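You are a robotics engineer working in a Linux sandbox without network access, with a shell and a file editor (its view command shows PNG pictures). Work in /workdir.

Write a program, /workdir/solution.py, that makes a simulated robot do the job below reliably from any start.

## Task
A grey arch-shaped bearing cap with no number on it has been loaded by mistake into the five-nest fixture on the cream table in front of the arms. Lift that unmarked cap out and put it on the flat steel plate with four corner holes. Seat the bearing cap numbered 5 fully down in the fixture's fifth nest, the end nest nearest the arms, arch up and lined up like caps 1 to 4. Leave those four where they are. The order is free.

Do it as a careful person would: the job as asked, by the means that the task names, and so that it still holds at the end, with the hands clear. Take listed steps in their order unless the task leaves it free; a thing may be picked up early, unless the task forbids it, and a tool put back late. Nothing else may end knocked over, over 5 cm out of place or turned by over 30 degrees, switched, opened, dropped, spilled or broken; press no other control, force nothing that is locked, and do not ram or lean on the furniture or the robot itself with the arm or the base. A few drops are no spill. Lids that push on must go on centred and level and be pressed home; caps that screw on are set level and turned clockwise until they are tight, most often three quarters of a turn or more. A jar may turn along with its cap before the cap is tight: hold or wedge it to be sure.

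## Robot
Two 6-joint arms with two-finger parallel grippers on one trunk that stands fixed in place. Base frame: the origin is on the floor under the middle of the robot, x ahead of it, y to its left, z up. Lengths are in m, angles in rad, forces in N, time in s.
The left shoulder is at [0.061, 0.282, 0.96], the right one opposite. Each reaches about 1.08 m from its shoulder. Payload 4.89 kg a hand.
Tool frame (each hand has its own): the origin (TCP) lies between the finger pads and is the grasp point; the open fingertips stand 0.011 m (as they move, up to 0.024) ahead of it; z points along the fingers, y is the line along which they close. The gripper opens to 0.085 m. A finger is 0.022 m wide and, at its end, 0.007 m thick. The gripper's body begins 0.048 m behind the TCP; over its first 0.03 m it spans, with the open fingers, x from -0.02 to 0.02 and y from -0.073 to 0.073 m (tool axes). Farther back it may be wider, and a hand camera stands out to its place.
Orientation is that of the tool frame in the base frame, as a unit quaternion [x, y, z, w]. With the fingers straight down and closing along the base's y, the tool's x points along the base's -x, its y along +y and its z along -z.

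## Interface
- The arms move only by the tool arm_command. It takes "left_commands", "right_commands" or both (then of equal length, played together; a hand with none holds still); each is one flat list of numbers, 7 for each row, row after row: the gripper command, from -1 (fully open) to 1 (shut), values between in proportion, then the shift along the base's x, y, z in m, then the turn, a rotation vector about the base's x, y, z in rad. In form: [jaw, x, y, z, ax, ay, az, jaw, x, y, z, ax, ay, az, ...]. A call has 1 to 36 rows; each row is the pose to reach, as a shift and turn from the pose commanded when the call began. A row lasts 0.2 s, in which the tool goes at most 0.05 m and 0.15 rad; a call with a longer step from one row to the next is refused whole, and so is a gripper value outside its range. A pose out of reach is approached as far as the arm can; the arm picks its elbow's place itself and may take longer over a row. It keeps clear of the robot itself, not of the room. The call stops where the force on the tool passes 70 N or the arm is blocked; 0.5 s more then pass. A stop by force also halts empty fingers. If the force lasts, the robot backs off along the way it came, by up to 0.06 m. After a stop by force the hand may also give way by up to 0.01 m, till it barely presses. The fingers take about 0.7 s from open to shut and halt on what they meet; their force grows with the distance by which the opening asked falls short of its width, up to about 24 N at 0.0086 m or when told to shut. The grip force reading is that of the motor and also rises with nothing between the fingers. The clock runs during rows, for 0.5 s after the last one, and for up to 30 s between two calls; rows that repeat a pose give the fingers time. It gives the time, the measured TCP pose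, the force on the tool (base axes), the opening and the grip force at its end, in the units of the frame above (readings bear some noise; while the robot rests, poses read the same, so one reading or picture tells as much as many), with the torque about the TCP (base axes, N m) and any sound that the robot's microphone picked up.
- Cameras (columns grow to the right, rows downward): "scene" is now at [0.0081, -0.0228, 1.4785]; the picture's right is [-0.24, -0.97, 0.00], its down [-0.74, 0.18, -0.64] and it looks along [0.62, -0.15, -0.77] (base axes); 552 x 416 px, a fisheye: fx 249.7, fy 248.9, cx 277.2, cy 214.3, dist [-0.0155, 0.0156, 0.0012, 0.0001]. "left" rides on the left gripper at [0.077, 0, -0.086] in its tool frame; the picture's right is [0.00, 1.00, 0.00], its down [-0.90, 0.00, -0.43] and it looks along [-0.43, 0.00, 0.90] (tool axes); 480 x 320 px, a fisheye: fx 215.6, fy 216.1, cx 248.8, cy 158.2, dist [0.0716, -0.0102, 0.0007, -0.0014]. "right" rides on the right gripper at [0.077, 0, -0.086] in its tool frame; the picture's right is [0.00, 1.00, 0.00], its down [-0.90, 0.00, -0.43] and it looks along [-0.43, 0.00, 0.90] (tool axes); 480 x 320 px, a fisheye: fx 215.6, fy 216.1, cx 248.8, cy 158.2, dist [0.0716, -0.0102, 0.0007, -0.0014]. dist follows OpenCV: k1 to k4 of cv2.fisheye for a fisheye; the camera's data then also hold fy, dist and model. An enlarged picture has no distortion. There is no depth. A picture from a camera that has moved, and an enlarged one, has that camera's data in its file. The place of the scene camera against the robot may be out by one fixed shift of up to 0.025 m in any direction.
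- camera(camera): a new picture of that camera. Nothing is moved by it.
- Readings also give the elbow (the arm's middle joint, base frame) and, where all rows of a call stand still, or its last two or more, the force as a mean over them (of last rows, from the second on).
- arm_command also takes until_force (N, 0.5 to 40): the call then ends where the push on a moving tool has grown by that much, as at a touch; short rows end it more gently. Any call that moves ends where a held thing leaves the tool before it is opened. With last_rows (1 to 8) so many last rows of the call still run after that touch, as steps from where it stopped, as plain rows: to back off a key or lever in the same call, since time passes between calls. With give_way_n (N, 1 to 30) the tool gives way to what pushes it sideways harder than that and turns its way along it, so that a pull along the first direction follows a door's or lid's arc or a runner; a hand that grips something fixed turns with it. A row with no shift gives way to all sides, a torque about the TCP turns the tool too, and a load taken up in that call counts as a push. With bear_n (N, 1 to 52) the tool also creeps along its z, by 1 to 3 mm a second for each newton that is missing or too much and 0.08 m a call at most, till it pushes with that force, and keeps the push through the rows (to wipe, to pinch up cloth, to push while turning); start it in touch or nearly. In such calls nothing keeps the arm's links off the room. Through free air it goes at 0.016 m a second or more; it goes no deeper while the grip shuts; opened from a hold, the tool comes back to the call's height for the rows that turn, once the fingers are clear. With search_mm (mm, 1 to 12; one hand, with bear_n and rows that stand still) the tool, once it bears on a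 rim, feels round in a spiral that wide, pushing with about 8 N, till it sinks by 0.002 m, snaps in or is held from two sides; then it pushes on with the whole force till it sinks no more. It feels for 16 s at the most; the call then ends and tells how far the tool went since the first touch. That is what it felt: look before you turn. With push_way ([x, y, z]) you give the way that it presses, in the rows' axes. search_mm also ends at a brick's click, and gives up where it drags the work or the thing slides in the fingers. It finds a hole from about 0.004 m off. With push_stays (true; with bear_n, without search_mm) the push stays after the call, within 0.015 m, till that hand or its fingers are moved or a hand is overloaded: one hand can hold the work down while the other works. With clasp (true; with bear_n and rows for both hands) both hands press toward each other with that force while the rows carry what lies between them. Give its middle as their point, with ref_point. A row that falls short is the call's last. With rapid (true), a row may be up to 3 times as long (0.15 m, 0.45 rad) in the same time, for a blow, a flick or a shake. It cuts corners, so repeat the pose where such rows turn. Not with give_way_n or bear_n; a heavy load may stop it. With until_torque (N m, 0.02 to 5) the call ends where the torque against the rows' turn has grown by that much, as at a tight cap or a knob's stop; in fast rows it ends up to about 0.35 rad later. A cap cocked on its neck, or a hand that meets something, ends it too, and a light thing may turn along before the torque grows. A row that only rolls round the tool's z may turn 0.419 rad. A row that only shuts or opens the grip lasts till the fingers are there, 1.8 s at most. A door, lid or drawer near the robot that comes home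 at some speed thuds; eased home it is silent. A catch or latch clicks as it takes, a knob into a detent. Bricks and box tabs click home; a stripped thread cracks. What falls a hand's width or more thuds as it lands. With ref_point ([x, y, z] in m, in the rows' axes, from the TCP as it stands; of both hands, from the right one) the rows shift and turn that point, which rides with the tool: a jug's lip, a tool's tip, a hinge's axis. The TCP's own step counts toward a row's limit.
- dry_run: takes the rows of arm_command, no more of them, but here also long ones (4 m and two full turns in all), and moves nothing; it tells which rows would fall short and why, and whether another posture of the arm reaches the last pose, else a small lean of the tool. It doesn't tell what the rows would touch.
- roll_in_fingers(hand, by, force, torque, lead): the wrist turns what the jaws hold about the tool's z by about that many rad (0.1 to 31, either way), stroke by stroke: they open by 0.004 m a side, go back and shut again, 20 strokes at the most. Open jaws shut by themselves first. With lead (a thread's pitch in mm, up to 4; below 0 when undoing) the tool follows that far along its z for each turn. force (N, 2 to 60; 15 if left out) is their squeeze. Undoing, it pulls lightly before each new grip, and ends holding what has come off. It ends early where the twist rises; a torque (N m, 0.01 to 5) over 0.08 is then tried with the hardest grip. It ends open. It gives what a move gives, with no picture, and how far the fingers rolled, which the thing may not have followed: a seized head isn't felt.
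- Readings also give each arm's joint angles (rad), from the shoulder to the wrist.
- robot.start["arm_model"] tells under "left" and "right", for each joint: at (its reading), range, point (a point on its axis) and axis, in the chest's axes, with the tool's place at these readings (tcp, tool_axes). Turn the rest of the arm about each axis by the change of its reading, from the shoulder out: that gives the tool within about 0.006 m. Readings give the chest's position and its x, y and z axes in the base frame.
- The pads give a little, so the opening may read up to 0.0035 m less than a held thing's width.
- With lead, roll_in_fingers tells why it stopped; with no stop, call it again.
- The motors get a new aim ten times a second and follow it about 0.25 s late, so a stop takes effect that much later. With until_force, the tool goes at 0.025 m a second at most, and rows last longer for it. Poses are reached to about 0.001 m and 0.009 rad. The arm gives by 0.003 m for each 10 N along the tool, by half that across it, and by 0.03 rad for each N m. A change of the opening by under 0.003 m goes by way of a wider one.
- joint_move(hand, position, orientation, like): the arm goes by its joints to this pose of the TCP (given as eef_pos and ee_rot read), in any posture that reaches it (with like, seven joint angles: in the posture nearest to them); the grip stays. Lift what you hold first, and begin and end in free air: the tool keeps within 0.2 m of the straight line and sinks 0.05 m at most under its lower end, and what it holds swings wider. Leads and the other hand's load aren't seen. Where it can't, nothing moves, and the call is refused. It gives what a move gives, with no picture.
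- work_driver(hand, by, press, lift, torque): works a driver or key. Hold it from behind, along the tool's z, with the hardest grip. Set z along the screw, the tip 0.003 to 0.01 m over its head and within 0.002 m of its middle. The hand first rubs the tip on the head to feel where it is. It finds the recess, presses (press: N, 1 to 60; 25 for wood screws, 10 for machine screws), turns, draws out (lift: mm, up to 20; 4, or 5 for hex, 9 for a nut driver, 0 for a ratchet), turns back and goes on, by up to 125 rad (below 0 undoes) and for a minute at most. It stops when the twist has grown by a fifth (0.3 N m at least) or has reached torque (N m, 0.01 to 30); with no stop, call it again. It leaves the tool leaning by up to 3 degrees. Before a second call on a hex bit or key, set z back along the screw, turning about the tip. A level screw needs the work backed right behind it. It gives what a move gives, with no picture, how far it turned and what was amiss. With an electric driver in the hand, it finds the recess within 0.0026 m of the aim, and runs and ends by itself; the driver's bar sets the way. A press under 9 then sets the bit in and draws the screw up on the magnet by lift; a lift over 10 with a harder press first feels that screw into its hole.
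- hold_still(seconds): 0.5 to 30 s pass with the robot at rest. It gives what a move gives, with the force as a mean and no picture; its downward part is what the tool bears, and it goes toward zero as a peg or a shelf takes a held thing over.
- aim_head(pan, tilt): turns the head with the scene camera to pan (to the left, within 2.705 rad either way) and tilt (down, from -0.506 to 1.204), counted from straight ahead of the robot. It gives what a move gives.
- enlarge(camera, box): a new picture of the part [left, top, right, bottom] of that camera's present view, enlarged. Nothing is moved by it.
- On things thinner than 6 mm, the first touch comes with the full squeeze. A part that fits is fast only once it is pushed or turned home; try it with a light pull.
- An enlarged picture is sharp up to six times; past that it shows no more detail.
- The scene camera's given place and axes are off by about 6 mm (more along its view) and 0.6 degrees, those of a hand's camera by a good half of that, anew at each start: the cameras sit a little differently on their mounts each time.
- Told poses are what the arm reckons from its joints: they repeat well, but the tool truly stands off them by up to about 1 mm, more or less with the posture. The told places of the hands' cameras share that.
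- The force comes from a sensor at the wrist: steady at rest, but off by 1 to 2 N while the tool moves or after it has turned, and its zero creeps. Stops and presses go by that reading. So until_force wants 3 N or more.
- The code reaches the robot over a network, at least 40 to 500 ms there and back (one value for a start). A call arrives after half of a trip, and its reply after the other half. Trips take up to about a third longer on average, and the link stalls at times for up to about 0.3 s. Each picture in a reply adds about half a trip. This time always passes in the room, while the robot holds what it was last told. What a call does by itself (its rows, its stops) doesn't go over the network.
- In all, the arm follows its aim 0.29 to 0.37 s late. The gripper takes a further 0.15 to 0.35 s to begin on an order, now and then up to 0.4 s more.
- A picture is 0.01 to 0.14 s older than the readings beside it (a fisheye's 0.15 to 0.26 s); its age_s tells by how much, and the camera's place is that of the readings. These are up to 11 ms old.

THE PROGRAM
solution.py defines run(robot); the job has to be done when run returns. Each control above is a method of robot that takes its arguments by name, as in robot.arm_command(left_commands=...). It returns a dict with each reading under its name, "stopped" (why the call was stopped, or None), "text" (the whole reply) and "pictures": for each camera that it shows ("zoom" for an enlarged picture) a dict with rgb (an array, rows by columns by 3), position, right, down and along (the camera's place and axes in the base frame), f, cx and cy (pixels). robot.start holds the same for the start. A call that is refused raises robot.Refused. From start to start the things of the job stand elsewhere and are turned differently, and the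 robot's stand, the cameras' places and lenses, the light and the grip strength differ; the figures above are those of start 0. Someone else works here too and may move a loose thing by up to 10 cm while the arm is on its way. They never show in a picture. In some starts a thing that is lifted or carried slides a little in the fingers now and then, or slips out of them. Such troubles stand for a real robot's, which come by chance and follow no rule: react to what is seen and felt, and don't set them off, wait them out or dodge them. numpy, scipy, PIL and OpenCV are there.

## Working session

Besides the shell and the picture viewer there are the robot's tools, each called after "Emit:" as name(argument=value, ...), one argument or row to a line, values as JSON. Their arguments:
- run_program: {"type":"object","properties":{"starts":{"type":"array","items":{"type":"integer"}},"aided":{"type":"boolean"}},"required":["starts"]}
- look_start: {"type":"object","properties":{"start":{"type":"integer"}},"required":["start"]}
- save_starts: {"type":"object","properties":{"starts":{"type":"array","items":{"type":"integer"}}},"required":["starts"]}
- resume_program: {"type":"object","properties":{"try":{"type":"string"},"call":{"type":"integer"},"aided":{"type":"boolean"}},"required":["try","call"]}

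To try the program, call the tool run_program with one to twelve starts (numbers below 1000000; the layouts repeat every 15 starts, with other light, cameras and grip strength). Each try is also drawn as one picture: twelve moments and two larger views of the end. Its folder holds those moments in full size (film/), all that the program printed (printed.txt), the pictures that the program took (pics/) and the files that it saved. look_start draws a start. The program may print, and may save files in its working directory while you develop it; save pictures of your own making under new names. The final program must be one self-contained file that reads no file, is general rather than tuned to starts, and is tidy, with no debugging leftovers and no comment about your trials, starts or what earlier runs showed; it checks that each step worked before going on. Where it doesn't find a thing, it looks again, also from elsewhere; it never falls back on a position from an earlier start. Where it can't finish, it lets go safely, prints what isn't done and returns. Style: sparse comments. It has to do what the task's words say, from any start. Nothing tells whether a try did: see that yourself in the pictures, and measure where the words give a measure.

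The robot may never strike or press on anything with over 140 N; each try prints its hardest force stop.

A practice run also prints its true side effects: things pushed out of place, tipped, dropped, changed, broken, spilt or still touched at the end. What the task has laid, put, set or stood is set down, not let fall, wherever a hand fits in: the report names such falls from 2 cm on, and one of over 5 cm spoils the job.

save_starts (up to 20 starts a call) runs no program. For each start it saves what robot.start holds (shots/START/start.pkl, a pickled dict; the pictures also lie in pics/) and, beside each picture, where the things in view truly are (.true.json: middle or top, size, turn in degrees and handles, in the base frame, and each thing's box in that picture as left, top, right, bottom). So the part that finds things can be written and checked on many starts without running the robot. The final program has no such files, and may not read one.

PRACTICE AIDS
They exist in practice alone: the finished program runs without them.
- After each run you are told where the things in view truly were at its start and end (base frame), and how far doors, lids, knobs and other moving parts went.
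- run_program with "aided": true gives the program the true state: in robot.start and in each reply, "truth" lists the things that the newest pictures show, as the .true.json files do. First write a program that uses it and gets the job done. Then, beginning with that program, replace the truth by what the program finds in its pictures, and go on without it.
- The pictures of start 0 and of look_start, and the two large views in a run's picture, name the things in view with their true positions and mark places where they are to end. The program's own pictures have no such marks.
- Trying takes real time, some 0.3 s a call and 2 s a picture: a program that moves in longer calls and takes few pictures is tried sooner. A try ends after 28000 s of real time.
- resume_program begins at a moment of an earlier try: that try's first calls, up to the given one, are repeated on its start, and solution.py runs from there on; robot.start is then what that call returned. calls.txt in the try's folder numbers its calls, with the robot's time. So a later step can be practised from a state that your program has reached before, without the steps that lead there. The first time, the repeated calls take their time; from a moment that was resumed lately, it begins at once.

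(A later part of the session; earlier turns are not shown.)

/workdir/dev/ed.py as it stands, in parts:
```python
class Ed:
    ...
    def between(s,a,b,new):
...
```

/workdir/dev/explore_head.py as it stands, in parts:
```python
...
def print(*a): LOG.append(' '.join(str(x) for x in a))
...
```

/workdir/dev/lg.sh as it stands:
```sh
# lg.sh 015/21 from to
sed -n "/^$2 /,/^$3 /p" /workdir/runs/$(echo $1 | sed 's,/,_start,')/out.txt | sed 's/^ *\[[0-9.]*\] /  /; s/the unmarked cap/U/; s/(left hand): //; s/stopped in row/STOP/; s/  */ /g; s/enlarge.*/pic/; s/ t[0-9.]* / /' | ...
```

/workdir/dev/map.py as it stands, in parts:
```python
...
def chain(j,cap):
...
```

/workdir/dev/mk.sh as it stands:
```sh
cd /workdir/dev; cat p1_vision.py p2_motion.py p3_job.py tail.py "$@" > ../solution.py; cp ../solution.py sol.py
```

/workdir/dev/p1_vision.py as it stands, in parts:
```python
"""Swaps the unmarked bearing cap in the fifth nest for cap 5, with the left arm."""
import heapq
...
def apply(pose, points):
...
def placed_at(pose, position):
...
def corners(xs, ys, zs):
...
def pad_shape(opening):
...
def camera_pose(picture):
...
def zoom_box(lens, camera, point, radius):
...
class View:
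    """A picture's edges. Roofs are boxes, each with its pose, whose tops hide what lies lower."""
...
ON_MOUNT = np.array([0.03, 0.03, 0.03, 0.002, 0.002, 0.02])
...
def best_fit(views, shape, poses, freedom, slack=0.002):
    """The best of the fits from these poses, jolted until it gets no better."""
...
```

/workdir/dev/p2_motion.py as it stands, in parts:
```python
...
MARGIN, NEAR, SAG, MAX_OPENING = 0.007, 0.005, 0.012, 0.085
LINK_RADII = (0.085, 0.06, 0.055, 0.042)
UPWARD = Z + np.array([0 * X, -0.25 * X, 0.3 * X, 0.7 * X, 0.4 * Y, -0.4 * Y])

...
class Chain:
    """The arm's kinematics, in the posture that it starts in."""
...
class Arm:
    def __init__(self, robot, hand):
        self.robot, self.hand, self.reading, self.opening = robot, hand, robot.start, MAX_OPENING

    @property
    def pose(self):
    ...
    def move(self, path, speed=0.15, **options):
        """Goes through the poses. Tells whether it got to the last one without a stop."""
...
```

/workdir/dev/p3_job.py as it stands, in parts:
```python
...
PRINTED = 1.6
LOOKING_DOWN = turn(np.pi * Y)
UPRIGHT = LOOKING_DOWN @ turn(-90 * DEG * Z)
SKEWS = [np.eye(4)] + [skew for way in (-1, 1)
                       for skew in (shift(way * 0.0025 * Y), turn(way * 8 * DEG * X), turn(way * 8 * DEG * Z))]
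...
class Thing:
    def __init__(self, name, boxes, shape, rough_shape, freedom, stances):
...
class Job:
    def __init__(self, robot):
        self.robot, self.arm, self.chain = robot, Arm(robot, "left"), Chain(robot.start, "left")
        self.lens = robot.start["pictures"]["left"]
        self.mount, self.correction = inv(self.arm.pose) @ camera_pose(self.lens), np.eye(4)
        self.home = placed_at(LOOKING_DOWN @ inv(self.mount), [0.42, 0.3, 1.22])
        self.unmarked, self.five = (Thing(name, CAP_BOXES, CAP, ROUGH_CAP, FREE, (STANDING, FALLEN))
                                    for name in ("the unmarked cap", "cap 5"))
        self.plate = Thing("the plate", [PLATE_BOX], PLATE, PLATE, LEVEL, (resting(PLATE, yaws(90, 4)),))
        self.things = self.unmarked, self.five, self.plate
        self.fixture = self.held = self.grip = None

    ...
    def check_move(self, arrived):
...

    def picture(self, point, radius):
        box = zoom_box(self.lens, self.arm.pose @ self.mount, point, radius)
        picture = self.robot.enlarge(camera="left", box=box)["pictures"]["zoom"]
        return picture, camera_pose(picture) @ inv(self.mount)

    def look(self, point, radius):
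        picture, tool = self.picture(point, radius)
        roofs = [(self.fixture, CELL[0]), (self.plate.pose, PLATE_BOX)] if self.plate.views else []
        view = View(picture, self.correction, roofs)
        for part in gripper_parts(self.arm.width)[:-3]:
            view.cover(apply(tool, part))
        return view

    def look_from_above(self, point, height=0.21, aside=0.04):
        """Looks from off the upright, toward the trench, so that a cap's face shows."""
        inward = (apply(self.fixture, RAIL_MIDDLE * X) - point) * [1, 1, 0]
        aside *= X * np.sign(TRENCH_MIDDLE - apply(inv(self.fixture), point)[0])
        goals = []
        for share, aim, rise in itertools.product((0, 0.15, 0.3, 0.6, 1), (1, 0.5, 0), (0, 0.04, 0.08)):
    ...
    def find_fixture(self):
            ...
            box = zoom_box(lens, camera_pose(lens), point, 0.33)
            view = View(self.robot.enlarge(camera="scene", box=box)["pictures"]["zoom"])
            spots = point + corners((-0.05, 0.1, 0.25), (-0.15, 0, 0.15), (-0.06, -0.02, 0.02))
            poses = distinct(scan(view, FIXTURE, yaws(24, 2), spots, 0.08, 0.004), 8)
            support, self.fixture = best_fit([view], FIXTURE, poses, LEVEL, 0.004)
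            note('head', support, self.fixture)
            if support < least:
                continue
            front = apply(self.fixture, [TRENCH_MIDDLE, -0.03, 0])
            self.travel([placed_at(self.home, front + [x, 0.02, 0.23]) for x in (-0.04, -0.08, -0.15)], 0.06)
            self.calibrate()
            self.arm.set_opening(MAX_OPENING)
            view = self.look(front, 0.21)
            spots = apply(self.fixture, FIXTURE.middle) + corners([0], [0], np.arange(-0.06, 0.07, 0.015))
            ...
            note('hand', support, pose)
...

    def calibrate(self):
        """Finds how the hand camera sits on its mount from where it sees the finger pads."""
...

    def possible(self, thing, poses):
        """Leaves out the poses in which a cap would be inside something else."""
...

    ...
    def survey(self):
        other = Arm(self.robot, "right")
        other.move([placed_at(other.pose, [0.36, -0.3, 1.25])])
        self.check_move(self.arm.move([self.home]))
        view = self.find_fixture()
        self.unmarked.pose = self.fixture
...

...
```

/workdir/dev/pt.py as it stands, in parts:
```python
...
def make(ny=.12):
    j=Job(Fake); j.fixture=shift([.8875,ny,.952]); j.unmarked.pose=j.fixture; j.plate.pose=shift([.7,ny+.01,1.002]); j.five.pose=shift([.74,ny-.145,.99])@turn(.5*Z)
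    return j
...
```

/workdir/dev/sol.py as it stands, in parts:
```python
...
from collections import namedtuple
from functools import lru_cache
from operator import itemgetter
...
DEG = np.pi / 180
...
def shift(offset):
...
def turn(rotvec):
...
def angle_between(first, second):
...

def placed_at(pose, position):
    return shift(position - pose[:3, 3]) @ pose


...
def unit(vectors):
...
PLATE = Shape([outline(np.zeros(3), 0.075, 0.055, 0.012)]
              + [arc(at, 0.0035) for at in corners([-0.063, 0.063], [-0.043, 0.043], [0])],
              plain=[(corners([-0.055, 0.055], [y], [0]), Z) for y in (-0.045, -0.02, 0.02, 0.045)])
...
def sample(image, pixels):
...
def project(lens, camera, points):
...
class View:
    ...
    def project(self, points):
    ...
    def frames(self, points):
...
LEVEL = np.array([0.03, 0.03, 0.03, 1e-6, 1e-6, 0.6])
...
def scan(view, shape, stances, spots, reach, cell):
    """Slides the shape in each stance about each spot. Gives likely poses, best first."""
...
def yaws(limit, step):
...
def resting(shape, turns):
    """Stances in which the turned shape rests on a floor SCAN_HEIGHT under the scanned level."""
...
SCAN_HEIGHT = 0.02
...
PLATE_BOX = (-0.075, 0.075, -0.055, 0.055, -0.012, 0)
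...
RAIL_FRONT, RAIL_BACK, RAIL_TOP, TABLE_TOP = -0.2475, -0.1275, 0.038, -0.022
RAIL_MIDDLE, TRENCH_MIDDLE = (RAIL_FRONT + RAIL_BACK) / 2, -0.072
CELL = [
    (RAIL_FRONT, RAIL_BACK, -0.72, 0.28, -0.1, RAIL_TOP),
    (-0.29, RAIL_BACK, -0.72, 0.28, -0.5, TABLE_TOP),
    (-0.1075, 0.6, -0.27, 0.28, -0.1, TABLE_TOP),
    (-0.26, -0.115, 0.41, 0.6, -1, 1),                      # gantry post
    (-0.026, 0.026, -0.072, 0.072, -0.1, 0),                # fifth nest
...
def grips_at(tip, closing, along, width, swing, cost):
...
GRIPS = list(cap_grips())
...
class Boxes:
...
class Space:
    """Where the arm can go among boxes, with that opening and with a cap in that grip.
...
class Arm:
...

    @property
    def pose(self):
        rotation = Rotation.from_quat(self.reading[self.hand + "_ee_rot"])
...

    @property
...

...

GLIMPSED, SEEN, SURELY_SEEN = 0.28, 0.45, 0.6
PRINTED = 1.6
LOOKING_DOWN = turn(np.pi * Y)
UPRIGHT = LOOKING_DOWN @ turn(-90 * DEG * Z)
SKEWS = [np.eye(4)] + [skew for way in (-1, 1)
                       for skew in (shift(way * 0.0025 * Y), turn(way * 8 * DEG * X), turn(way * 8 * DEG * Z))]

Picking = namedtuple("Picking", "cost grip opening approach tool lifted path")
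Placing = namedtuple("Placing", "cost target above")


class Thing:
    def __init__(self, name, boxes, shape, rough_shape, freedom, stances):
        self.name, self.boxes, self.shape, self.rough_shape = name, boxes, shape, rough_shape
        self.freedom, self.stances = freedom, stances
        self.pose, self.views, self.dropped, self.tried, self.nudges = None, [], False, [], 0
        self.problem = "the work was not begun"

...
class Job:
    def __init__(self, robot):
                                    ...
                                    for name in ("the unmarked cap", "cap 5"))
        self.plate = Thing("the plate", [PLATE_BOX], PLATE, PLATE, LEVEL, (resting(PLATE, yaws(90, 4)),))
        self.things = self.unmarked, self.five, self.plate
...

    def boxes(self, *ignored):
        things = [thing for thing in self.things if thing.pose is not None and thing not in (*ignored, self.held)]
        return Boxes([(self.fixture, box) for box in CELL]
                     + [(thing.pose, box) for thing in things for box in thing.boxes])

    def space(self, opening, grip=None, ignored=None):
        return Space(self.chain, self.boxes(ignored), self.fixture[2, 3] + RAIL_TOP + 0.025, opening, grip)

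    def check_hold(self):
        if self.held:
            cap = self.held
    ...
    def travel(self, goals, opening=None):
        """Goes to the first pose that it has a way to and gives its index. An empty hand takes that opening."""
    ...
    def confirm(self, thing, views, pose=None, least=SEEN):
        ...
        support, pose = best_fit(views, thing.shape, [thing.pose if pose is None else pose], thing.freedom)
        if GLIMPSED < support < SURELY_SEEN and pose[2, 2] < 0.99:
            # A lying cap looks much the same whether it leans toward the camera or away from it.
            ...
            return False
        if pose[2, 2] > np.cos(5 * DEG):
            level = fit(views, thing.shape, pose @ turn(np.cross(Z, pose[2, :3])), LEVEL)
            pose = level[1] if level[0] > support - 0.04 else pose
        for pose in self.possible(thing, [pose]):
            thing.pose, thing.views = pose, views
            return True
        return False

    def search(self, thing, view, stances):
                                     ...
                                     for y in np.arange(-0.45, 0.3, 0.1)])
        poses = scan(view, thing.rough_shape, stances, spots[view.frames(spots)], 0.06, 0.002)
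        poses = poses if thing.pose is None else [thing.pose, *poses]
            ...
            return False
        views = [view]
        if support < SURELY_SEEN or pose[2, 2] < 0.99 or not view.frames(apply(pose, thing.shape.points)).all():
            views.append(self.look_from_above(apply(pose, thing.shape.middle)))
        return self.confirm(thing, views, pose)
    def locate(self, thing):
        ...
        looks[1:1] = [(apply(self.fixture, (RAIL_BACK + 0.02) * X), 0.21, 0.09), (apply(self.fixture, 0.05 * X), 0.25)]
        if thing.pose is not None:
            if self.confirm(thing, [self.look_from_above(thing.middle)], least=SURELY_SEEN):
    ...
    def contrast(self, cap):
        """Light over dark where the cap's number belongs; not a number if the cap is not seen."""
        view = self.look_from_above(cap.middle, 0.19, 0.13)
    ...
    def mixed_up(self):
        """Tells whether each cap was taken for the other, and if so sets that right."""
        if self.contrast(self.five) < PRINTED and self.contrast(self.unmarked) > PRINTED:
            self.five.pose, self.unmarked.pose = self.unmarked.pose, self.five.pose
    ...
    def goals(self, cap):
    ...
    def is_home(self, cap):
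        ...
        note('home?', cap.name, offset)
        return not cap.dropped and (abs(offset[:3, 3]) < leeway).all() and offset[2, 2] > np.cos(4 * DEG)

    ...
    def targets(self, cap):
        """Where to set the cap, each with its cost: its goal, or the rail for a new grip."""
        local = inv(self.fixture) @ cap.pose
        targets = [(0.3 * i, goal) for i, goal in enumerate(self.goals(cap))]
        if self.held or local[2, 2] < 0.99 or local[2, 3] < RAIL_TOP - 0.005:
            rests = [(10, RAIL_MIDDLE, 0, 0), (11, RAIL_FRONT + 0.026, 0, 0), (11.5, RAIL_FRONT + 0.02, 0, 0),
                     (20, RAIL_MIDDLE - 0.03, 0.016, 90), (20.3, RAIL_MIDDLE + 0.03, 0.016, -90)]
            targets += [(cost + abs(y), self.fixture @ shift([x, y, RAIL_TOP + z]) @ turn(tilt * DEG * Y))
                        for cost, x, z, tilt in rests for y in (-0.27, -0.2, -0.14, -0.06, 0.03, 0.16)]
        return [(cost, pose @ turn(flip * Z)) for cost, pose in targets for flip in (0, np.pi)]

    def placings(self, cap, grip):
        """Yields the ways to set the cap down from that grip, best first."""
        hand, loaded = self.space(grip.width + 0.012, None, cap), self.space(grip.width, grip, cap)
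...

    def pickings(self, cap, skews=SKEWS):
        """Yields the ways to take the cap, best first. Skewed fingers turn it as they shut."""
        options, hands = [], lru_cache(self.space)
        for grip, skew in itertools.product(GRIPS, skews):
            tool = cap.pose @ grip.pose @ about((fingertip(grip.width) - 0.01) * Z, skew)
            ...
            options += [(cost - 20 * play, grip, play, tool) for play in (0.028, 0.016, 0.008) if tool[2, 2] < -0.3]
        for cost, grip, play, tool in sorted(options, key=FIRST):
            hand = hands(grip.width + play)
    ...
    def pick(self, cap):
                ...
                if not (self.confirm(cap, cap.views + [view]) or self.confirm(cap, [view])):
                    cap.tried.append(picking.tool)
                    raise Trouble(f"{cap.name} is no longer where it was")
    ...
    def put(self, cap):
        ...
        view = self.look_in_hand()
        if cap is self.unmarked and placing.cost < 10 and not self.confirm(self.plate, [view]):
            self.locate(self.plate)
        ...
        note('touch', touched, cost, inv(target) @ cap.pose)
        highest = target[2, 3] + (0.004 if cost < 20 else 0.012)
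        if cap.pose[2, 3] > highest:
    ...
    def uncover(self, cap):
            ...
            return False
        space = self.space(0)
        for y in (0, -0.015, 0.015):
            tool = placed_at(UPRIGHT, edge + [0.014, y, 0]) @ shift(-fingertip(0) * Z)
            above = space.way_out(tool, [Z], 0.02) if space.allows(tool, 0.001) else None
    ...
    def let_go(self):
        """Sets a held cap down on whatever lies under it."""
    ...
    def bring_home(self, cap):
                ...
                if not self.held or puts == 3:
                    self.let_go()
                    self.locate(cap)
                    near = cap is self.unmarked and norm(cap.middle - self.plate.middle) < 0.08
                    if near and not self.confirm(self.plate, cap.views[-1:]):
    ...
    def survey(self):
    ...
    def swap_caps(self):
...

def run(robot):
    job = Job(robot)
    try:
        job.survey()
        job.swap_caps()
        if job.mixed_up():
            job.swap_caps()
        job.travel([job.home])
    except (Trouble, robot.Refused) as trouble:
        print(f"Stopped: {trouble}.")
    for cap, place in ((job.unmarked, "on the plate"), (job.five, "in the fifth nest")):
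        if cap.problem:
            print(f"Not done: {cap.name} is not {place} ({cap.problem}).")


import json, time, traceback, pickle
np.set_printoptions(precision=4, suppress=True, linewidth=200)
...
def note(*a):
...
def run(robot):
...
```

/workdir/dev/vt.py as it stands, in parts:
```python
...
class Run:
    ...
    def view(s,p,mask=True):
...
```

Emit:
run_program(
  starts=[32,33,34,35,36,37,38,39,40,41,42,43],
)

```text
start 32: the program ran to its end; ended at 122 s after 55 calls; force stops 0; side effects: none; picture: runs/020_start32/film.png
truly, at the start (base frame, m): unmarked bearing cap middle [0.887, 0.17, 0.981], turned 180.0 degrees; steel end plate middle [0.7, 0.18, 0.996], turned 180.0 degrees; bearing cap middle [0.731, 0.012, 1.019], turned 162.0 degrees; fifth gantry nest top [0.888, 0.17, 0.952], turned 180.0 degrees
truly, at the end (base frame, m): unmarked bearing cap middle [0.685, 0.18, 1.031], turned 144.0 degrees; steel end plate middle [0.7, 0.18, 0.996], turned 180.0 degrees; bearing cap middle [0.887, 0.169, 0.981], turned 180.0 degrees; fifth gantry nest top [0.888, 0.17, 0.952], turned 180.0 degrees
truly, parts that move: fifth air clamp turns from 0 (shut) to 95 (open) degrees: 95 at the start, 95 to 95 on the way, 95 at the end; fourth air clamp turns from 0 (shut) to 95 (open) degrees: 95 at the start, 95 to 95 on the way, 95 at the end; third air clamp turns from 0 (shut) to 95 (open) degrees: 95 at the start, 95 to 95 on the way, 95 at the end; second air clamp turns from 0 (shut) to 95 (open) degrees: 95 at the start, 95 to 95 on the way, 95 at the end

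start 33: the program ran to its end; ended at 138 s after 59 calls; force stops 0; side effects: none; picture: runs/020_start33/film.png
truly, at the start (base frame, m): unmarked bearing cap middle [0.887, 0.17, 0.981], turned 180.0 degrees; steel end plate middle [0.7, 0.18, 0.996], turned 180.0 degrees; bearing cap middle [0.73, 0.043, 1.019], turned 17.0 degrees; fifth gantry nest top [0.888, 0.17, 0.952], turned 180.0 degrees
truly, at the end (base frame, m): unmarked bearing cap middle [0.685, 0.179, 1.031], turned 144.0 degrees; steel end plate middle [0.7, 0.18, 0.996], turned 180.0 degrees; bearing cap middle [0.887, 0.168, 0.981], turned 0.0 degrees; fifth gantry nest top [0.888, 0.17, 0.952], turned 180.0 degrees
truly, parts that move: fifth air clamp turns from 0 (shut) to 95 (open) degrees: 95 at the start, 95 to 95 on the way, 95 at the end; fourth air clamp turns from 0 (shut) to 95 (open) degrees: 95 at the start, 95 to 95 on the way, 95 at the end; third air clamp turns from 0 (shut) to 95 (open) degrees: 95 at the start, 95 to 95 on the way, 95 at the end; second air clamp turns from 0 (shut) to 95 (open) degrees: 95 at the start, 95 to 95 on the way, 95 at the end

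start 34: the program ran to its end; ended at 164 s after 67 calls; force stops 0; side effects: none; picture: runs/020_start34/film.png
truly, at the start (base frame, m): unmarked bearing cap middle [0.887, 0.17, 0.981], turned 180.0 degrees; steel end plate middle [0.7, 0.18, 0.996], turned 180.0 degrees; bearing cap middle [0.738, 0.04, 1.019], turned 161.0 degrees; fifth gantry nest top [0.888, 0.17, 0.952], turned 180.0 degrees
truly, at the end (base frame, m): unmarked bearing cap middle [0.685, 0.178, 1.031], turned 144.0 degrees; steel end plate middle [0.7, 0.18, 0.996], turned 180.0 degrees; bearing cap middle [0.888, 0.169, 0.981], turned 180.0 degrees; fifth gantry nest top [0.888, 0.17, 0.952], turned 180.0 degrees
truly, parts that move: fifth air clamp turns from 0 (shut) to 95 (open) degrees: 95 at the start, 95 to 95 on the way, 95 at the end; fourth air clamp turns from 0 (shut) to 95 (open) degrees: 95 at the start, 95 to 95 on the way, 95 at the end; third air clamp turns from 0 (shut) to 95 (open) degrees: 95 at the start, 95 to 95 on the way, 95 at the end; second air clamp turns from 0 (shut) to 95 (open) degrees: 95 at the start, 95 to 95 on the way, 95 at the end
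the unmarked cap slipped out of the fingers x1

start 35: the program ran to its end; ended at 141 s after 55 calls; force stops 0; side effects: none; picture: runs/020_start35/film.png
truly, at the start (base frame, m): unmarked bearing cap middle [0.887, 0.12, 0.981], turned -180.0 degrees; steel end plate middle [0.7, 0.13, 0.996], turned -180.0 degrees; bearing cap middle [0.731, -0.036, 1.019], turned 163.0 degrees; fifth gantry nest top [0.888, 0.12, 0.952], turned -180.0 degrees
truly, at the end (base frame, m): unmarked bearing cap middle [0.683, 0.13, 1.031], turned 144.0 degrees; steel end plate middle [0.7, 0.13, 0.996], turned -180.0 degrees; bearing cap middle [0.887, 0.119, 0.981], turned -180.0 degrees; fifth gantry nest top [0.888, 0.12, 0.952], turned -180.0 degrees
truly, parts that move: fifth air clamp turns from 0 (shut) to 95 (open) degrees: 95 at the start, 95 to 95 on the way, 95 at the end; fourth air clamp turns from 0 (shut) to 95 (open) degrees: 95 at the start, 95 to 95 on the way, 95 at the end; third air clamp turns from 0 (shut) to 95 (open) degrees: 95 at the start, 95 to 95 on the way, 95 at the end; second air clamp turns from 0 (shut) to 95 (open) degrees: 95 at the start, 95 to 95 on the way, 95 at the end

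start 36: the program ran to its end; ended at 291 s after 118 calls; force stops 0; side effects: none; picture: runs/020_start36/film.png
truly, at the start (base frame, m): unmarked bearing cap middle [0.887, 0.17, 0.981], turned 180.0 degrees; steel end plate middle [0.7, 0.18, 0.996], turned 180.0 degrees; bearing cap middle [0.75, 0.01, 1.019], turned 180.0 degrees; fifth gantry nest top [0.888, 0.17, 0.952], turned 180.0 degrees
truly, at the end (base frame, m): unmarked bearing cap middle [0.685, 0.18, 1.031], turned -36.0 degrees; steel end plate middle [0.7, 0.18, 0.996], turned 180.0 degrees; bearing cap middle [0.887, 0.169, 0.981], turned 180.0 degrees; fifth gantry nest top [0.888, 0.17, 0.952], turned 180.0 degrees
truly, parts that move: fifth air clamp turns from 0 (shut) to 95 (open) degrees: 95 at the start, 95 to 95 on the way, 95 at the end; fourth air clamp turns from 0 (shut) to 95 (open) degrees: 95 at the start, 95 to 95 on the way, 95 at the end; third air clamp turns from 0 (shut) to 95 (open) degrees: 95 at the start, 95 to 95 on the way, 95 at the end; second air clamp turns from 0 (shut) to 95 (open) degrees: 95 at the start, 95 to 95 on the way, 95 at the end
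the unmarked cap slipped out of the fingers x2

start 37: the program ran to its end; ended at 121 s after 55 calls; force stops 0; side effects: none; picture: runs/020_start37/film.png
truly, at the start (base frame, m): unmarked bearing cap middle [0.887, 0.12, 0.981], turned 180.0 degrees; steel end plate middle [0.7, 0.13, 0.996], turned 180.0 degrees; bearing cap middle [0.75, -0.04, 1.019], turned 180.0 degrees; fifth gantry nest top [0.888, 0.12, 0.952], turned 180.0 degrees
truly, at the end (base frame, m): unmarked bearing cap middle [0.685, 0.128, 1.031], turned 144.0 degrees; steel end plate middle [0.7, 0.13, 0.996], turned 180.0 degrees; bearing cap middle [0.887, 0.118, 0.981], turned -180.0 degrees; fifth gantry nest top [0.888, 0.12, 0.952], turned 180.0 degrees
truly, parts that move: fifth air clamp turns from 0 (shut) to 95 (open) degrees: 95 at the start, 95 to 95 on the way, 95 at the end; fourth air clamp turns from 0 (shut) to 95 (open) degrees: 95 at the start, 95 to 95 on the way, 95 at the end; third air clamp turns from 0 (shut) to 95 (open) degrees: 95 at the start, 95 to 95 on the way, 95 at the end; second air clamp turns from 0 (shut) to 95 (open) degrees: 95 at the start, 95 to 95 on the way, 95 at the end

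start 38: the program ran to its end; ended at 140 s after 67 calls; force stops 0; side effects: none; picture: runs/020_start38/film.png
truly, at the start (base frame, m): unmarked bearing cap middle [0.887, 0.17, 0.981], turned 180.0 degrees; steel end plate middle [0.7, 0.18, 0.996], turned 180.0 degrees; bearing cap middle [0.75, 0.01, 1.019], turned 180.0 degrees; fifth gantry nest top [0.888, 0.17, 0.952], turned 180.0 degrees
truly, at the end (base frame, m): unmarked bearing cap middle [0.686, 0.179, 1.031], turned 144.0 degrees; steel end plate middle [0.7, 0.18, 0.996], turned 180.0 degrees; bearing cap middle [0.887, 0.169, 0.981], turned 180.0 degrees; fifth gantry nest top [0.888, 0.17, 0.952], turned 180.0 degrees
truly, parts that move: fifth air clamp turns from 0 (shut) to 95 (open) degrees: 95 at the start, 95 to 95 on the way, 95 at the end; fourth air clamp turns from 0 (shut) to 95 (open) degrees: 95 at the start, 95 to 95 on the way, 95 at the end; third air clamp turns from 0 (shut) to 95 (open) degrees: 95 at the start, 95 to 95 on the way, 95 at the end; second air clamp turns from 0 (shut) to 95 (open) degrees: 95 at the start, 95 to 95 on the way, 95 at the end
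the unmarked cap slipped out of the fingers x1

start 39: the program ran to its end; ended at 169 s after 81 calls; force stops 0; side effects: none; picture: runs/020_start39/film.png
truly, at the start (base frame, m): unmarked bearing cap middle [0.887, 0.12, 0.981], turned 180.0 degrees; steel end plate middle [0.7, 0.13, 0.996], turned 180.0 degrees; bearing cap middle [0.75, -0.04, 1.019], turned 180.0 degrees; fifth gantry nest top [0.888, 0.12, 0.952], turned 180.0 degrees
truly, at the end (base frame, m): unmarked bearing cap middle [0.685, 0.129, 1.031], turned 144.0 degrees; steel end plate middle [0.7, 0.13, 0.996], turned 180.0 degrees; bearing cap middle [0.887, 0.119, 0.981], turned 180.0 degrees; fifth gantry nest top [0.888, 0.12, 0.952], turned 180.0 degrees
truly, parts that move: fifth air clamp turns from 0 (shut) to 95 (open) degrees: 95 at the start, 95 to 95 on the way, 95 at the end; fourth air clamp turns from 0 (shut) to 95 (open) degrees: 95 at the start, 95 to 95 on the way, 95 at the end; third air clamp turns from 0 (shut) to 95 (open) degrees: 95 at the start, 95 to 95 on the way, 95 at the end; second air clamp turns from 0 (shut) to 95 (open) degrees: 95 at the start, 95 to 95 on the way, 95 at the end
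the unmarked cap slipped out of the fingers x2; the arm was stopped on its way x1

start 40: the program ran to its end; ended at 138 s after 59 calls; force stops 0; side effects: none; picture: runs/020_start40/film.png
truly, at the start (base frame, m): unmarked bearing cap middle [0.887, 0.17, 0.981], turned 180.0 degrees; steel end plate middle [0.7, 0.18, 0.996], turned 180.0 degrees; bearing cap middle [0.75, 0.01, 1.019], turned 180.0 degrees; fifth gantry nest top [0.888, 0.17, 0.952], turned 180.0 degrees
truly, at the end (base frame, m): unmarked bearing cap middle [0.685, 0.178, 1.031], turned 144.0 degrees; steel end plate middle [0.7, 0.18, 0.996], turned 180.0 degrees; bearing cap middle [0.887, 0.169, 0.981], turned 180.0 degrees; fifth gantry nest top [0.888, 0.17, 0.952], turned 180.0 degrees
truly, parts that move: fifth air clamp turns from 0 (shut) to 95 (open) degrees: 95 at the start, 95 to 95 on the way, 95 at the end; fourth air clamp turns from 0 (shut) to 95 (open) degrees: 95 at the start, 95 to 95 on the way, 95 at the end; third air clamp turns from 0 (shut) to 95 (open) degrees: 95 at the start, 95 to 95 on the way, 95 at the end; second air clamp turns from 0 (shut) to 95 (open) degrees: 95 at the start, 95 to 95 on the way, 95 at the end

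start 41: the program ran to its end; ended at 120 s after 57 calls; force stops 0; side effects: none; picture: runs/020_start41/film.png
truly, at the start (base frame, m): unmarked bearing cap middle [0.887, 0.12, 0.981], turned -180.0 degrees; steel end plate middle [0.7, 0.13, 0.996], turned -180.0 degrees; bearing cap middle [0.75, -0.04, 1.019], turned -180.0 degrees; fifth gantry nest top [0.888, 0.12, 0.952], turned -180.0 degrees
truly, at the end (base frame, m): unmarked bearing cap middle [0.684, 0.128, 1.031], turned 144.0 degrees; steel end plate middle [0.7, 0.13, 0.996], turned -180.0 degrees; bearing cap middle [0.887, 0.119, 0.981], turned -180.0 degrees; fifth gantry nest top [0.888, 0.12, 0.952], turned -180.0 degrees
truly, parts that move: fifth air clamp turns from 0 (shut) to 95 (open) degrees: 95 at the start, 95 to 95 on the way, 95 at the end; fourth air clamp turns from 0 (shut) to 95 (open) degrees: 95 at the start, 95 to 95 on the way, 95 at the end; third air clamp turns from 0 (shut) to 95 (open) degrees: 95 at the start, 95 to 95 on the way, 95 at the end; second air clamp turns from 0 (shut) to 95 (open) degrees: 95 at the start, 95 to 95 on the way, 95 at the end

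start 42: the program ran to its end; ended at 114 s after 55 calls; force stops 0; side effects: none; picture: runs/020_start42/film.png
truly, at the start (base frame, m): unmarked bearing cap middle [0.887, 0.17, 0.981], turned 180.0 degrees; steel end plate middle [0.7, 0.18, 0.996], turned 180.0 degrees; bearing cap middle [0.75, 0.01, 1.019], turned 180.0 degrees; fifth gantry nest top [0.888, 0.17, 0.952], turned 180.0 degrees
truly, at the end (base frame, m): unmarked bearing cap middle [0.686, 0.178, 1.031], turned 144.0 degrees; steel end plate middle [0.7, 0.18, 0.996], turned 180.0 degrees; bearing cap middle [0.888, 0.17, 0.981], turned -180.0 degrees; fifth gantry nest top [0.888, 0.17, 0.952], turned 180.0 degrees
truly, parts that move: fifth air clamp turns from 0 (shut) to 95 (open) degrees: 95 at the start, 95 to 95 on the way, 95 at the end; fourth air clamp turns from 0 (shut) to 95 (open) degrees: 95 at the start, 95 to 95 on the way, 95 at the end; third air clamp turns from 0 (shut) to 95 (open) degrees: 95 at the start, 95 to 95 on the way, 95 at the end; second air clamp turns from 0 (shut) to 95 (open) degrees: 95 at the start, 95 to 95 on the way, 95 at the end

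start 43: the program ran to its end; ended at 130 s after 59 calls; force stops 0; side effects: none; picture: runs/020_start43/film.png
truly, at the start (base frame, m): unmarked bearing cap middle [0.887, 0.12, 0.981], turned -180.0 degrees; steel end plate middle [0.7, 0.13, 0.996], turned -180.0 degrees; bearing cap middle [0.75, -0.04, 1.019], turned -180.0 degrees; fifth gantry nest top [0.888, 0.12, 0.952], turned -180.0 degrees
truly, at the end (base frame, m): unmarked bearing cap middle [0.686, 0.128, 1.031], turned 144.0 degrees; steel end plate middle [0.7, 0.13, 0.996], turned 180.0 degrees; bearing cap middle [0.888, 0.12, 0.981], turned 180.0 degrees; fifth gantry nest top [0.888, 0.12, 0.952], turned -180.0 degrees
truly, parts that move: fifth air clamp turns from 0 (shut) to 95 (open) degrees: 95 at the start, 95 to 95 on the way, 95 at the end; fourth air clamp turns from 0 (shut) to 95 (open) degrees: 95 at the start, 95 to 95 on the way, 95 at the end; third air clamp turns from 0 (shut) to 95 (open) degrees: 95 at the start, 95 to 95 on the way, 95 at the end; second air clamp turns from 0 (shut) to 95 (open) degrees: 95 at the start, 95 to 95 on the way, 95 at the end
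```

```bash
cd /workdir/dev; sh lg.sh 020/39 14 60 | grep -B14 -A4 "stopped on its way" | cut -c1-112; echo $(grep -h "\] head " ../runs/020_*/out.txt | awk '{print $3}' | sort -n); grep -B2 "stopped on its way" ../runs/017_start17/out.txt | cut -c1-190
```

```text
 search U 45 0.839 <[ 693.9 122.1 1001.2] [-0.4 8.8 -0.4]>
29 pic
 confirm U (0.765 0.745) <[ 702. 121.9 1000.8] [-0.8 0.2 -0.5]>
 confirm the plate (0.751) <[ 701.5 130.8 1004.8] [-0. -0. 0.1]>
 home? U <[ 0.5 -8.3 -4. ] [-0. 0. -0.7]>
 grip -0.374 (0.024 <[ 0. 2.4 50. ] [ 111.6 -111.6 27.8]> 0.052)
31 rows 3 at [0.7026, 0.1299, 1.0957] F [-0.1, 0.4, 0.3] w 0.0525 
32 pic
 confirm U (0.732 0.767 0.643) <[ 702. 122.4 1001.6] [-0.4 0.4 -0.5]>
 grip -0.374 (0.024 <[ 0. 2.4 50. ] [ 111.6 -111.6 27.8]> 0.052)
34 rows 11 8 at [0.702, 0.1254, 1.0515] F [0.0, 0.4, -0.1] w 0.0525 
36 rows 8 20 at [0.7012, 0.1251, 1.0893] F [-2.9, -0.5, 10.5] w 0.0003 
 TROUBLE U slipped out of the fingers
37 rows 3 at [0.7021, 0.1247, 1.0895] F [0.0, 0.1, -0.7] w 0.0000 STOP 1 the held thing left the tool; the comma
 TROUBLE the arm was stopped on its way
38 rows 3 at [0.7208, 0.1549, 1.1296] F [0.1, 0.6, -0.7] w 0.0000 
40 pic
 confirm U (0.767) <[ 697.8 121.8 1001. ] [-0.4 0.1 -2.7]>
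 confirm the plate (0.730) <[ 701.4 130.6 1004.7] [-0. -0. 0.]>
0.358 0.359 0.372 0.383 0.388 0.395 0.397 0.405 0.414 0.416 0.421 0.426
   [126.5] DROP (-0.050 -0.004 0.040 0.080)
189 t427.8 rows 3  at [0.8199, 0.1688, 1.0439] F [-0.1, 0.1, 0.2] w 0.0000 stopped in row 1 (left hand): the held thing left the tool; the commanded p
   [126.5] TROUBLE the arm was stopped on its way
```

```bash
cd /workdir/dev; cat > b.py <<'E'
from map import *
def gen(a):
    x,y,yaw=a; j=make(.12); M=shift([x,y,.952])@turn(yaw*DEG*Z)@inv(j.fixture); j.fixture=M@j.fixture
    for t in j.things: t.pose=M@t.pose
    s=chain(j,j.unmarked); j.unmarked.pose=j.goals(j.unmarked)[0]
    return s+chain(j,j.five)
with Pool(2) as p:
    for x,yaw in ((.8,0),(.8875,0),(.8875,-12),(.8875,12),(.92,0),(.95,0)):
        t=time.time(); print(x,yaw,' '.join(p.map(gen,[(x,y,yaw) for y in (-.1,-.03,.02,.07,.22,.3,.4)])),'%.0f'%(time.time()-t),flush=True)
E
timeout 550 python3 b.py
```

```text
0.8 0 A. AA AA AA AA AA AA 17
0.8875 0 .. .. A. AA AA AA AA 33
0.8875 -12 .. A. A. A. AA AA AA 46
0.8875 12 .. .. .. A. AA AA AA 33
0.92 0 .. .. A. AA AA AA A. 54
0.95 0 .. .. .. A. A. A. A. 75
```

```bash
cd /workdir/dev; mkdir -p v2; cp p1_vision.py p2_motion.py p3_job.py v2/; cat > e1.py <<'E'
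from ed import Ed
e=Ed('p2_motion.py')
e("""    def __init__(self, robot, hand):
        self.robot, self.hand, self.reading, self.opening = robot, hand, robot.start, MAX_OPENING
""","""    def __init__(self, robot, hand, side):
        self.robot, self.hand, self.reading, self.opening = robot, hand, robot.start, MAX_OPENING
        self.chain, self.lens = Chain(robot.start, hand), robot.start["pictures"][hand]
        self.mount, self.correction = inv(self.pose) @ camera_pose(self.lens), np.eye(4)
        self.home = placed_at(LOOKING_DOWN @ inv(self.mount), [0.42, 0.3 * side, 1.22])
""")
e("""UPWARD = Z""","""LOOKING_DOWN = turn(np.pi * Y)
UPRIGHT = LOOKING_DOWN @ turn(-90 * DEG * Z)
UPWARD = Z""")
s=open('p2_motion.py').read()+'''
    def picture(self, point, radius):
        """An enlarged picture round the point, and the tool's pose in it."""
        box = zoom_box(self.lens, self.pose @ self.mount, point, radius)
        picture = self.robot.enlarge(camera=self.hand, box=box)["pictures"]["zoom"]
        return picture, camera_pose(picture) @ inv(self.mount)

    def calibrate(self):
        """Finds how the camera sits on its mount from where it sees the finger pads."""
        picture, tool = self.picture(self.pose[:3, 3], 0.065)
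        camera = camera_pose(picture)
        offsets = corners((-0.005, 0, 0.005), (-0.005, 0, 0.005), (-0.008, 0, 0.008)) @ camera[:3, :3].T
        support, seen = best_fit([View(picture)], pad_shape(self.width),
                                 [shift(offset) @ tool for offset in offsets], ON_MOUNT)
        if support > 0.1:
            self.correction = inv(camera) @ tool @ inv(seen) @ camera
        note('pads', support, self.correction)
'''
open('p2_motion.py','w').write(s)
s=open('p3_job.py').read()
def cut(a,b):
    global s
    i=s.index(a); j=s.index(b,i); s=s[:i]+s[j:]
cut("LOOKING_DOWN = turn","SKEWS =")
cut("    def picture(self","    def look(self")
cut("    def calibrate(self","    def possible(self")
cut("        self.robot, self.arm, self.chain","        self.unmarked, self.five =")
s=s.replace("""        self.unmarked, self.five = (""","""        self.robot, self.arms = robot, (Arm(robot, "left", 1), Arm(robot, "right", -1))
        self.unmarked, self.five = (""")
s=s.replace("self.fixture = self.held = self.grip = None","self.arm = self.fixture = self.held = self.grip = None")
for k in ('chain','mount','correction','home','picture','calibrate'): s=s.replace('self.'+k,'self.arm.'+k)
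s=s.replace("""        other = Arm(self.robot, "right")
        other.move([placed_at(other.pose, [0.36, -0.3, 1.25])])
        self.check_move(self.arm.move([self.arm.home]))
""","""        for arm in reversed(self.arms):
            arm.move([arm.home])
""")
s=s.replace("""            front = apply(""","""            self.arm = min(self.arms, key=lambda arm: norm((arm.home - self.fixture)[:3, 3]))
            front = apply(""")
open('p3_job.py','w').write(s)
Ed('p1_vision.py')("for cap 5, with the left arm.","for cap 5.")
Ed('pt.py')("j=Job(Fake);","j=Job(Fake); j.arm=j.arms[0];")
Ed('b.py')("j.fixture=M@j.fixture","j.fixture=M@j.fixture; j.arm=j.arms[y<0]")
Ed('b.py')("((.8,0),(.8875,0),(.8875,-12),(.8875,12),(.92,0),(.95,0))","((.84,0),(.8875,0))")
Ed('b.py')("(-.1,-.03,.02,.07,.22,.3,.4)","(-.35,-.25,-.17,-.12,-.05,.12)")
E
python3 e1.py; sh mk.sh; timeout 500 python3 b.py
```

```text
0.84 0 AA AA AA AA .. AA 39
0.8875 0 AA AA A. A. .. AA 57
```

```bash
cd /workdir/dev; awk 'length>110 && !/^ *note\(/{print FILENAME":"FNR": "$0}' p1_vision.py p2_motion.py p3_job.py; cat ed.py; python3 -m pyflakes --version
```

```text
p2_motion.py:58:         yield from grips_at(0.041 * Z + depth * along, Z, along, 0.033, 10, 3.5 + abs(lean) / 20 - 150 * depth)
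p2_motion.py:63:         yield from grips_at(tip, Y, along, 0.032, 35, 4.9 + abs(abs(lean) - 95) / 60 - 100 * depth * abs(along[0]))
p3_job.py:8:                        for skew in (shift(way * 0.0025 * Y), turn(way * 8 * DEG * X), turn(way * 8 * DEG * Z))]
p3_job.py:38:         things = [thing for thing in self.things if thing.pose is not None and thing not in (*ignored, self.held)]
p3_job.py:43:         return Space(self.arm.chain, self.boxes(ignored), self.fixture[2, 3] + RAIL_TOP + 0.025, opening, grip)
p3_job.py:59:         """Goes to the first pose that it has a way to and gives its index. An empty hand takes that opening."""
p3_job.py:93:             goals.append(shift(eye) @ turn(aim * np.cross(Z, unit(eye - point))) @ LOOKING_DOWN @ inv(self.arm.mount))
p3_job.py:113:             self.travel([placed_at(self.arm.home, front + [x, 0.02, 0.23]) for x in (-0.04, -0.08, -0.15)], 0.06)
p3_job.py:156:         floors = ((RAIL_MIDDLE, RAIL_TOP + 0.006), (TRENCH_MIDDLE, TABLE_TOP), (0.01, 0.01), (0.04, TABLE_TOP))
p3_job.py:168:         if support < SURELY_SEEN or pose[2, 2] < 0.99 or not view.frames(apply(pose, thing.shape.points)).all():
p3_job.py:174:         looks = [(point, 0.31) for point in apply(self.fixture, corners([RAIL_BACK], (-0.06, -0.22, 0.1, -0.36), [0]))]
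p3_job.py:175:         looks[1:1] = [(apply(self.fixture, (RAIL_BACK + 0.02) * X), 0.21, 0.09), (apply(self.fixture, 0.05 * X), 0.25)]
p3_job.py:213:         dark, light = np.percentile(sample(view.image.mean(2), view.project(apply(cap.pose, patch))[None]), (25, 92))
p3_job.py:243:         return norm(other.middle - self.goals(cap)[0][:3, 3]) < 0.08 < norm(cap.middle - self.goals(other)[0][:3, 3])
p3_job.py:273:             misses = sum(norm(tool - tried) < 0.3 and norm((tool - tried)[:, 3]) < 0.005 for tried in cap.tried)
p3_job.py:274:             cost = grip.cost + 0.5 * angle_between(self.arm.home, tool) + 1.5 * (skew is not SKEWS[0]) + misses
p3_job.py:275:             options += [(cost - 20 * play, grip, play, tool) for play in (0.028, 0.016, 0.008) if tool[2, 2] < -0.3]
p3_job.py:383:                     for thing in [thing for thing in self.things if norm(thing.middle - self.plate.middle) < 0.06]:
p3_job.py:398:         for (spot, normal), edge, lean, roll in itertools.product(spots, (0, 0.006, 0.011), (0, -13, -25), (0, 12, -12)):
class Ed:
    def __init__(s,f): s.f=f; s.s=open(f).read()
    def __call__(s,a,b):
        assert s.s.count(a)==1,(s.s.count(a),a)
        s.s=s.s.replace(a,b); open(s.f,'w').write(s.s)
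    def between(s,a,b,new):
        i=s.s.index(a); j=s.s.index(b,i+1) if b else len(s.s)
        s.s=s.s[:i]+new+s.s[j:]; open(s.f,'w').write(s.s)
python3.13: No module named pyflakes
```

```bash
cd /workdir/dev; cat > e1.py <<'E'
from ed import Ed
e=Ed('p2_motion.py')
e("""        yield from grips_at(0.041 * Z + depth * along, Z, along, 0.033, 10, 3.5 + abs(lean) / 20 - 150 * depth)
""","""        cost = 3.5 + abs(lean) / 20 - 150 * depth
        yield from grips_at(0.041 * Z + depth * along, Z, along, 0.033, 10, cost)
""")
e("""        yield from grips_at(tip, Y, along, 0.032, 35, 4.9 + abs(abs(lean) - 95) / 60 - 100 * depth * abs(along[0]))
""","""        cost = 4.9 + abs(abs(lean) - 95) / 60 - 100 * depth * abs(along[0])
        yield from grips_at(tip, Y, along, 0.032, 35, cost)
""")
e=Ed('p3_job.py')
e.between("GLIMPSED, SEEN","class Thing",'''GLIMPSED, SEEN, SURELY_SEEN = 0.28, 0.45, 0.6
PRINT_CONTRAST = 1.6
STAND_ASIDE, LAY_ASIDE = 10, 20
NO_SKEW = np.eye(4)
SKEWS = [skew for way in (-1, 1)
         for skew in (shift(way * 0.0025 * Y), turn(way * 8 * DEG * X), turn(way * 8 * DEG * Z))]

# From the fifth nest: x and z of what a thing may lie on; x, y, height and slant of looks for it.
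FLOORS = (RAIL_MIDDLE, RAIL_TOP + 0.006), (TRENCH_MIDDLE, TABLE_TOP), (0.01, 0.01), (0.04, TABLE_TOP)
LOOKS = [(RAIL_BACK, -0.06, 0.31, 0.04), (RAIL_BACK + 0.02, 0, 0.21, 0.09), (0.05, 0, 0.25, 0.04),
         *[(RAIL_BACK, y, 0.31, 0.04) for y in (-0.22, 0.1, -0.36)]]

Picking = namedtuple("Picking", "cost grip opening approach tool lifted path")
Placing = namedtuple("Placing", "cost target above")


''')
e.between("        self.pose, self.views, self.dropped","\n    @property",'''        self.pose, self.views = None, []
        self.dropped, self.missed_grips, self.nudges = False, [], 0
        self.problem = "the work was not begun"
''')
e('''        self.plate = Thing("the plate", [PLATE_BOX], PLATE, PLATE, LEVEL, (resting(PLATE, yaws(90, 4)),))''',
'''        self.plate = Thing("the plate", [PLATE_BOX], PLATE, PLATE, LEVEL, [resting(PLATE, yaws(90, 4))])''')
e.between("    def boxes(self","    def check_hold",'''    def boxes(self, *ignored):
        return Boxes([(self.fixture, box) for box in CELL]
                     + [(thing.pose, box) for thing in self.things for box in thing.boxes
                        if thing.pose is not None and thing not in (*ignored, self.held)])

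    def space(self, opening, grip=None, ignored=None):
        level = self.fixture[2, 3] + RAIL_TOP + 0.025
        return Space(self.arm.chain, self.boxes(ignored), level, opening, grip)

''')
e('"""Goes to the first pose that it has a way to and gives its index. An empty hand takes that opening."""','"""Goes to the first pose it has a way to and gives its index. An empty hand takes that opening."""')
e("""            goals.append(shift(eye) @ turn(aim * np.cross(Z, unit(eye - point))) @ LOOKING_DOWN @ inv(self.arm.mount))
""","""            camera = shift(eye) @ turn(aim * np.cross(Z, unit(eye - point))) @ LOOKING_DOWN
            goals.append(camera @ inv(self.arm.mount))
""")
e("""            self.travel([placed_at(self.arm.home, front + [x, 0.02, 0.23]) for x in (-0.04, -0.08, -0.15)], 0.06)
""","""            places = front + corners((-0.04, -0.08, -0.15), [0.02], [0.23])
            self.travel([placed_at(self.arm.home, place) for place in places], 0.06)
""")
e.between("        floors = (","        poses = scan(view, thing.rough","""        spots = apply(self.fixture, [(x, y, z + SCAN_HEIGHT) for x, z in FLOORS
                                     for y in np.arange(-0.45, 0.3, 0.1)])
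""")
e("""        views = [view]
        if support < SURELY_SEEN or pose[2, 2] < 0.99 or not view.frames(apply(pose, thing.shape.points)).all():
""","""        views, whole = [view], view.frames(apply(pose, thing.shape.points)).all()
        if not (whole and stands(pose) and support > SURELY_SEEN):
""")
e("if GLIMPSED < support < SURELY_SEEN and pose[2, 2] < 0.99:","if GLIMPSED < support < SURELY_SEEN and not stands(pose):")
e("if pose[2, 2] > np.cos(5 * DEG):","if stands(pose, 5):")
e("and offset[2, 2] > np.cos(4 * DEG)","and stands(offset, 4)")
e("""        for pose in self.possible(thing, [pose]):
            thing.pose, thing.views = pose, views
            return True
        return False
""","""        if not list(self.possible(thing, [pose])):
            return False
        thing.pose, thing.views = pose, views
        return True
""")
e.between("        looks = [(point, 0.31)","        if thing.pose is not None:","""        looks = [(apply(self.fixture, [x, y, 0]), height, aside) for x, y, height, aside in LOOKS]
""")
e("""        dark, light = np.percentile(sample(view.image.mean(2), view.project(apply(cap.pose, patch))[None]), (25, 92))
""","""        shades = sample(view.image.mean(2), view.project(apply(cap.pose, patch))[None])
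        dark, light = np.percentile(shades, (25, 92)) + 1
""")
e('belongs; not a number if the cap is not seen.','belongs; NaN if the cap is not seen.')
e("< PRINTED and self.contrast(self.unmarked) > PRINTED:","< PRINT_CONTRAST < self.contrast(self.unmarked):")
e("""        return norm(other.middle - self.goals(cap)[0][:3, 3]) < 0.08 < norm(cap.middle - self.goals(other)[0][:3, 3])
""","""        mine, others = (self.goals(each)[0][:3, 3] for each in (cap, other))
        return norm(other.middle - mine) < 0.08 < norm(cap.middle - others)
""")
e.between("        local = inv(self.fixture) @ cap.pose\n        targets","        return [(cost, pose @ turn(flip","""        targets = [(0.3 * i, goal) for i, goal in enumerate(self.goals(cap))]
        if self.held or not stands(cap.pose) or (cap.pose - self.fixture)[2, 3] < RAIL_TOP - 0.005:
            rests = [(STAND_ASIDE, RAIL_MIDDLE, 0, 0),
                     (STAND_ASIDE + 1, RAIL_FRONT + 0.026, 0, 0),
                     (STAND_ASIDE + 1.5, RAIL_FRONT + 0.02, 0, 0),
                     (LAY_ASIDE, RAIL_MIDDLE - 0.03, 0.016, 90),
                     (LAY_ASIDE + 0.3, RAIL_MIDDLE + 0.03, 0.016, -90)]
            targets += [(cost + abs(y), self.fixture @ shift([x, y, RAIL_TOP + z]) @ turn(tilt * DEG * Y))
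                        for cost, x, z, tilt in rests for y in (-0.27, -0.2, -0.14, -0.06, 0.03, 0.16)]
""")
e("def pickings(self, cap, skews=SKEWS):","def pickings(self, cap):")
e("itertools.product(GRIPS, skews)","itertools.product(GRIPS, [NO_SKEW, *SKEWS])")
e.between("            misses = sum(","        for cost, grip, play, tool in","""            if tool[2, 2] > -0.3:
                continue
            cost = grip.cost + 0.5 * angle_between(self.arm.home, tool) + 1.5 * (skew is not NO_SKEW)
            cost += sum(norm(tool - missed) < 0.3 and norm((tool - missed)[:, 3]) < 0.005
                        for missed in cap.missed_grips)
            options += [(cost - 20 * play, grip, play, tool) for play in (0.028, 0.016, 0.008)]
""")
e.s=e.s.replace("cap.tried.append","cap.missed_grips.append")
e("placing.cost < 10 and","placing.cost < STAND_ASIDE and")
e("(0.004 if cost < 20 else","(0.004 if cost < LAY_ASIDE else")
e("""                    for thing in [thing for thing in self.things if norm(thing.middle - self.plate.middle) < 0.06]:
                        thing.pose = push @ thing.pose
""","""                    for thing in pushed:
                        thing.pose = push @ thing.pose
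""")
e("""        space = self.space(0)
""","""        space = self.space(0)
        pushed = [thing for thing in self.things if norm(thing.middle - self.plate.middle) < 0.06]
""")
e("""        for (spot, normal), edge, lean, roll in itertools.product(spots, (0, 0.006, 0.011), (0, -13, -25), (0, 12, -12)):
            stance = turn(roll * DEG * Y) @ turn(lean * DEG * X) @ UPRIGHT
""","""        stances = [turn(roll * DEG * Y) @ turn(lean * DEG * X) @ UPRIGHT
                   for lean in (0, -13, -25) for roll in (0, 12, -12)]
        for (spot, normal), edge, stance in itertools.product(spots, (0, 0.006, 0.011), stances):
""")
e("""        self.let_go()
        return problem
""","""        with suppress(Trouble):
            self.let_go()
        return problem
""")
e.between("def run(robot):",None,'''def run(robot):
    job = Job(robot)
    try:
        job.survey()
        job.swap_caps()
        if job.mixed_up():
            job.swap_caps()
    except (Trouble, robot.Refused) as trouble:
        print(f"Stopped: {trouble}.")
    with suppress(Trouble, robot.Refused):
        if job.fixture is not None:
            job.travel([job.arm.home])
    for cap, place in ((job.unmarked, "on the plate"), (job.five, "in the fifth nest")):
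        if cap.problem:
            print(f"Not done: {cap.name} is not {place} ({cap.problem}).")
''')
e=Ed('p1_vision.py')
e("from functools","from contextlib import suppress\nfrom functools")
e("""def placed_at(""",'''def stands(pose, degrees=8):
    return pose[2, 2] > np.cos(degrees * DEG)


def placed_at(''')
E
python3 e1.py; awk 'length>110 && !/^ *note\(/{print FILENAME":"FNR": "$0}' p1_vision.py p2_motion.py p3_job.py
cat > mv.py <<'E'

_pick = Job.pick; _done = set()
def pick(self, cap):
    if cap.name not in _done:
        _done.add(cap.name); s = 1 if self.fixture[1, 3] > .15 else -1
        if cap is self.five: cap.pose = shift([-.04, -.08 if s > 0 else .03, 0]) @ cap.pose @ turn(.4 * Z); cap.views = []
        else:
            _pick(self, cap); self.plate.pose = shift([0, .09 * s, 0]) @ self.plate.pose @ turn(.3 * Z); return
    _pick(self, cap)
Job.pick = pick
E
sh mk.sh mv.py; python3 -m py_compile sol.py && echo ok
```

```text
ok
```

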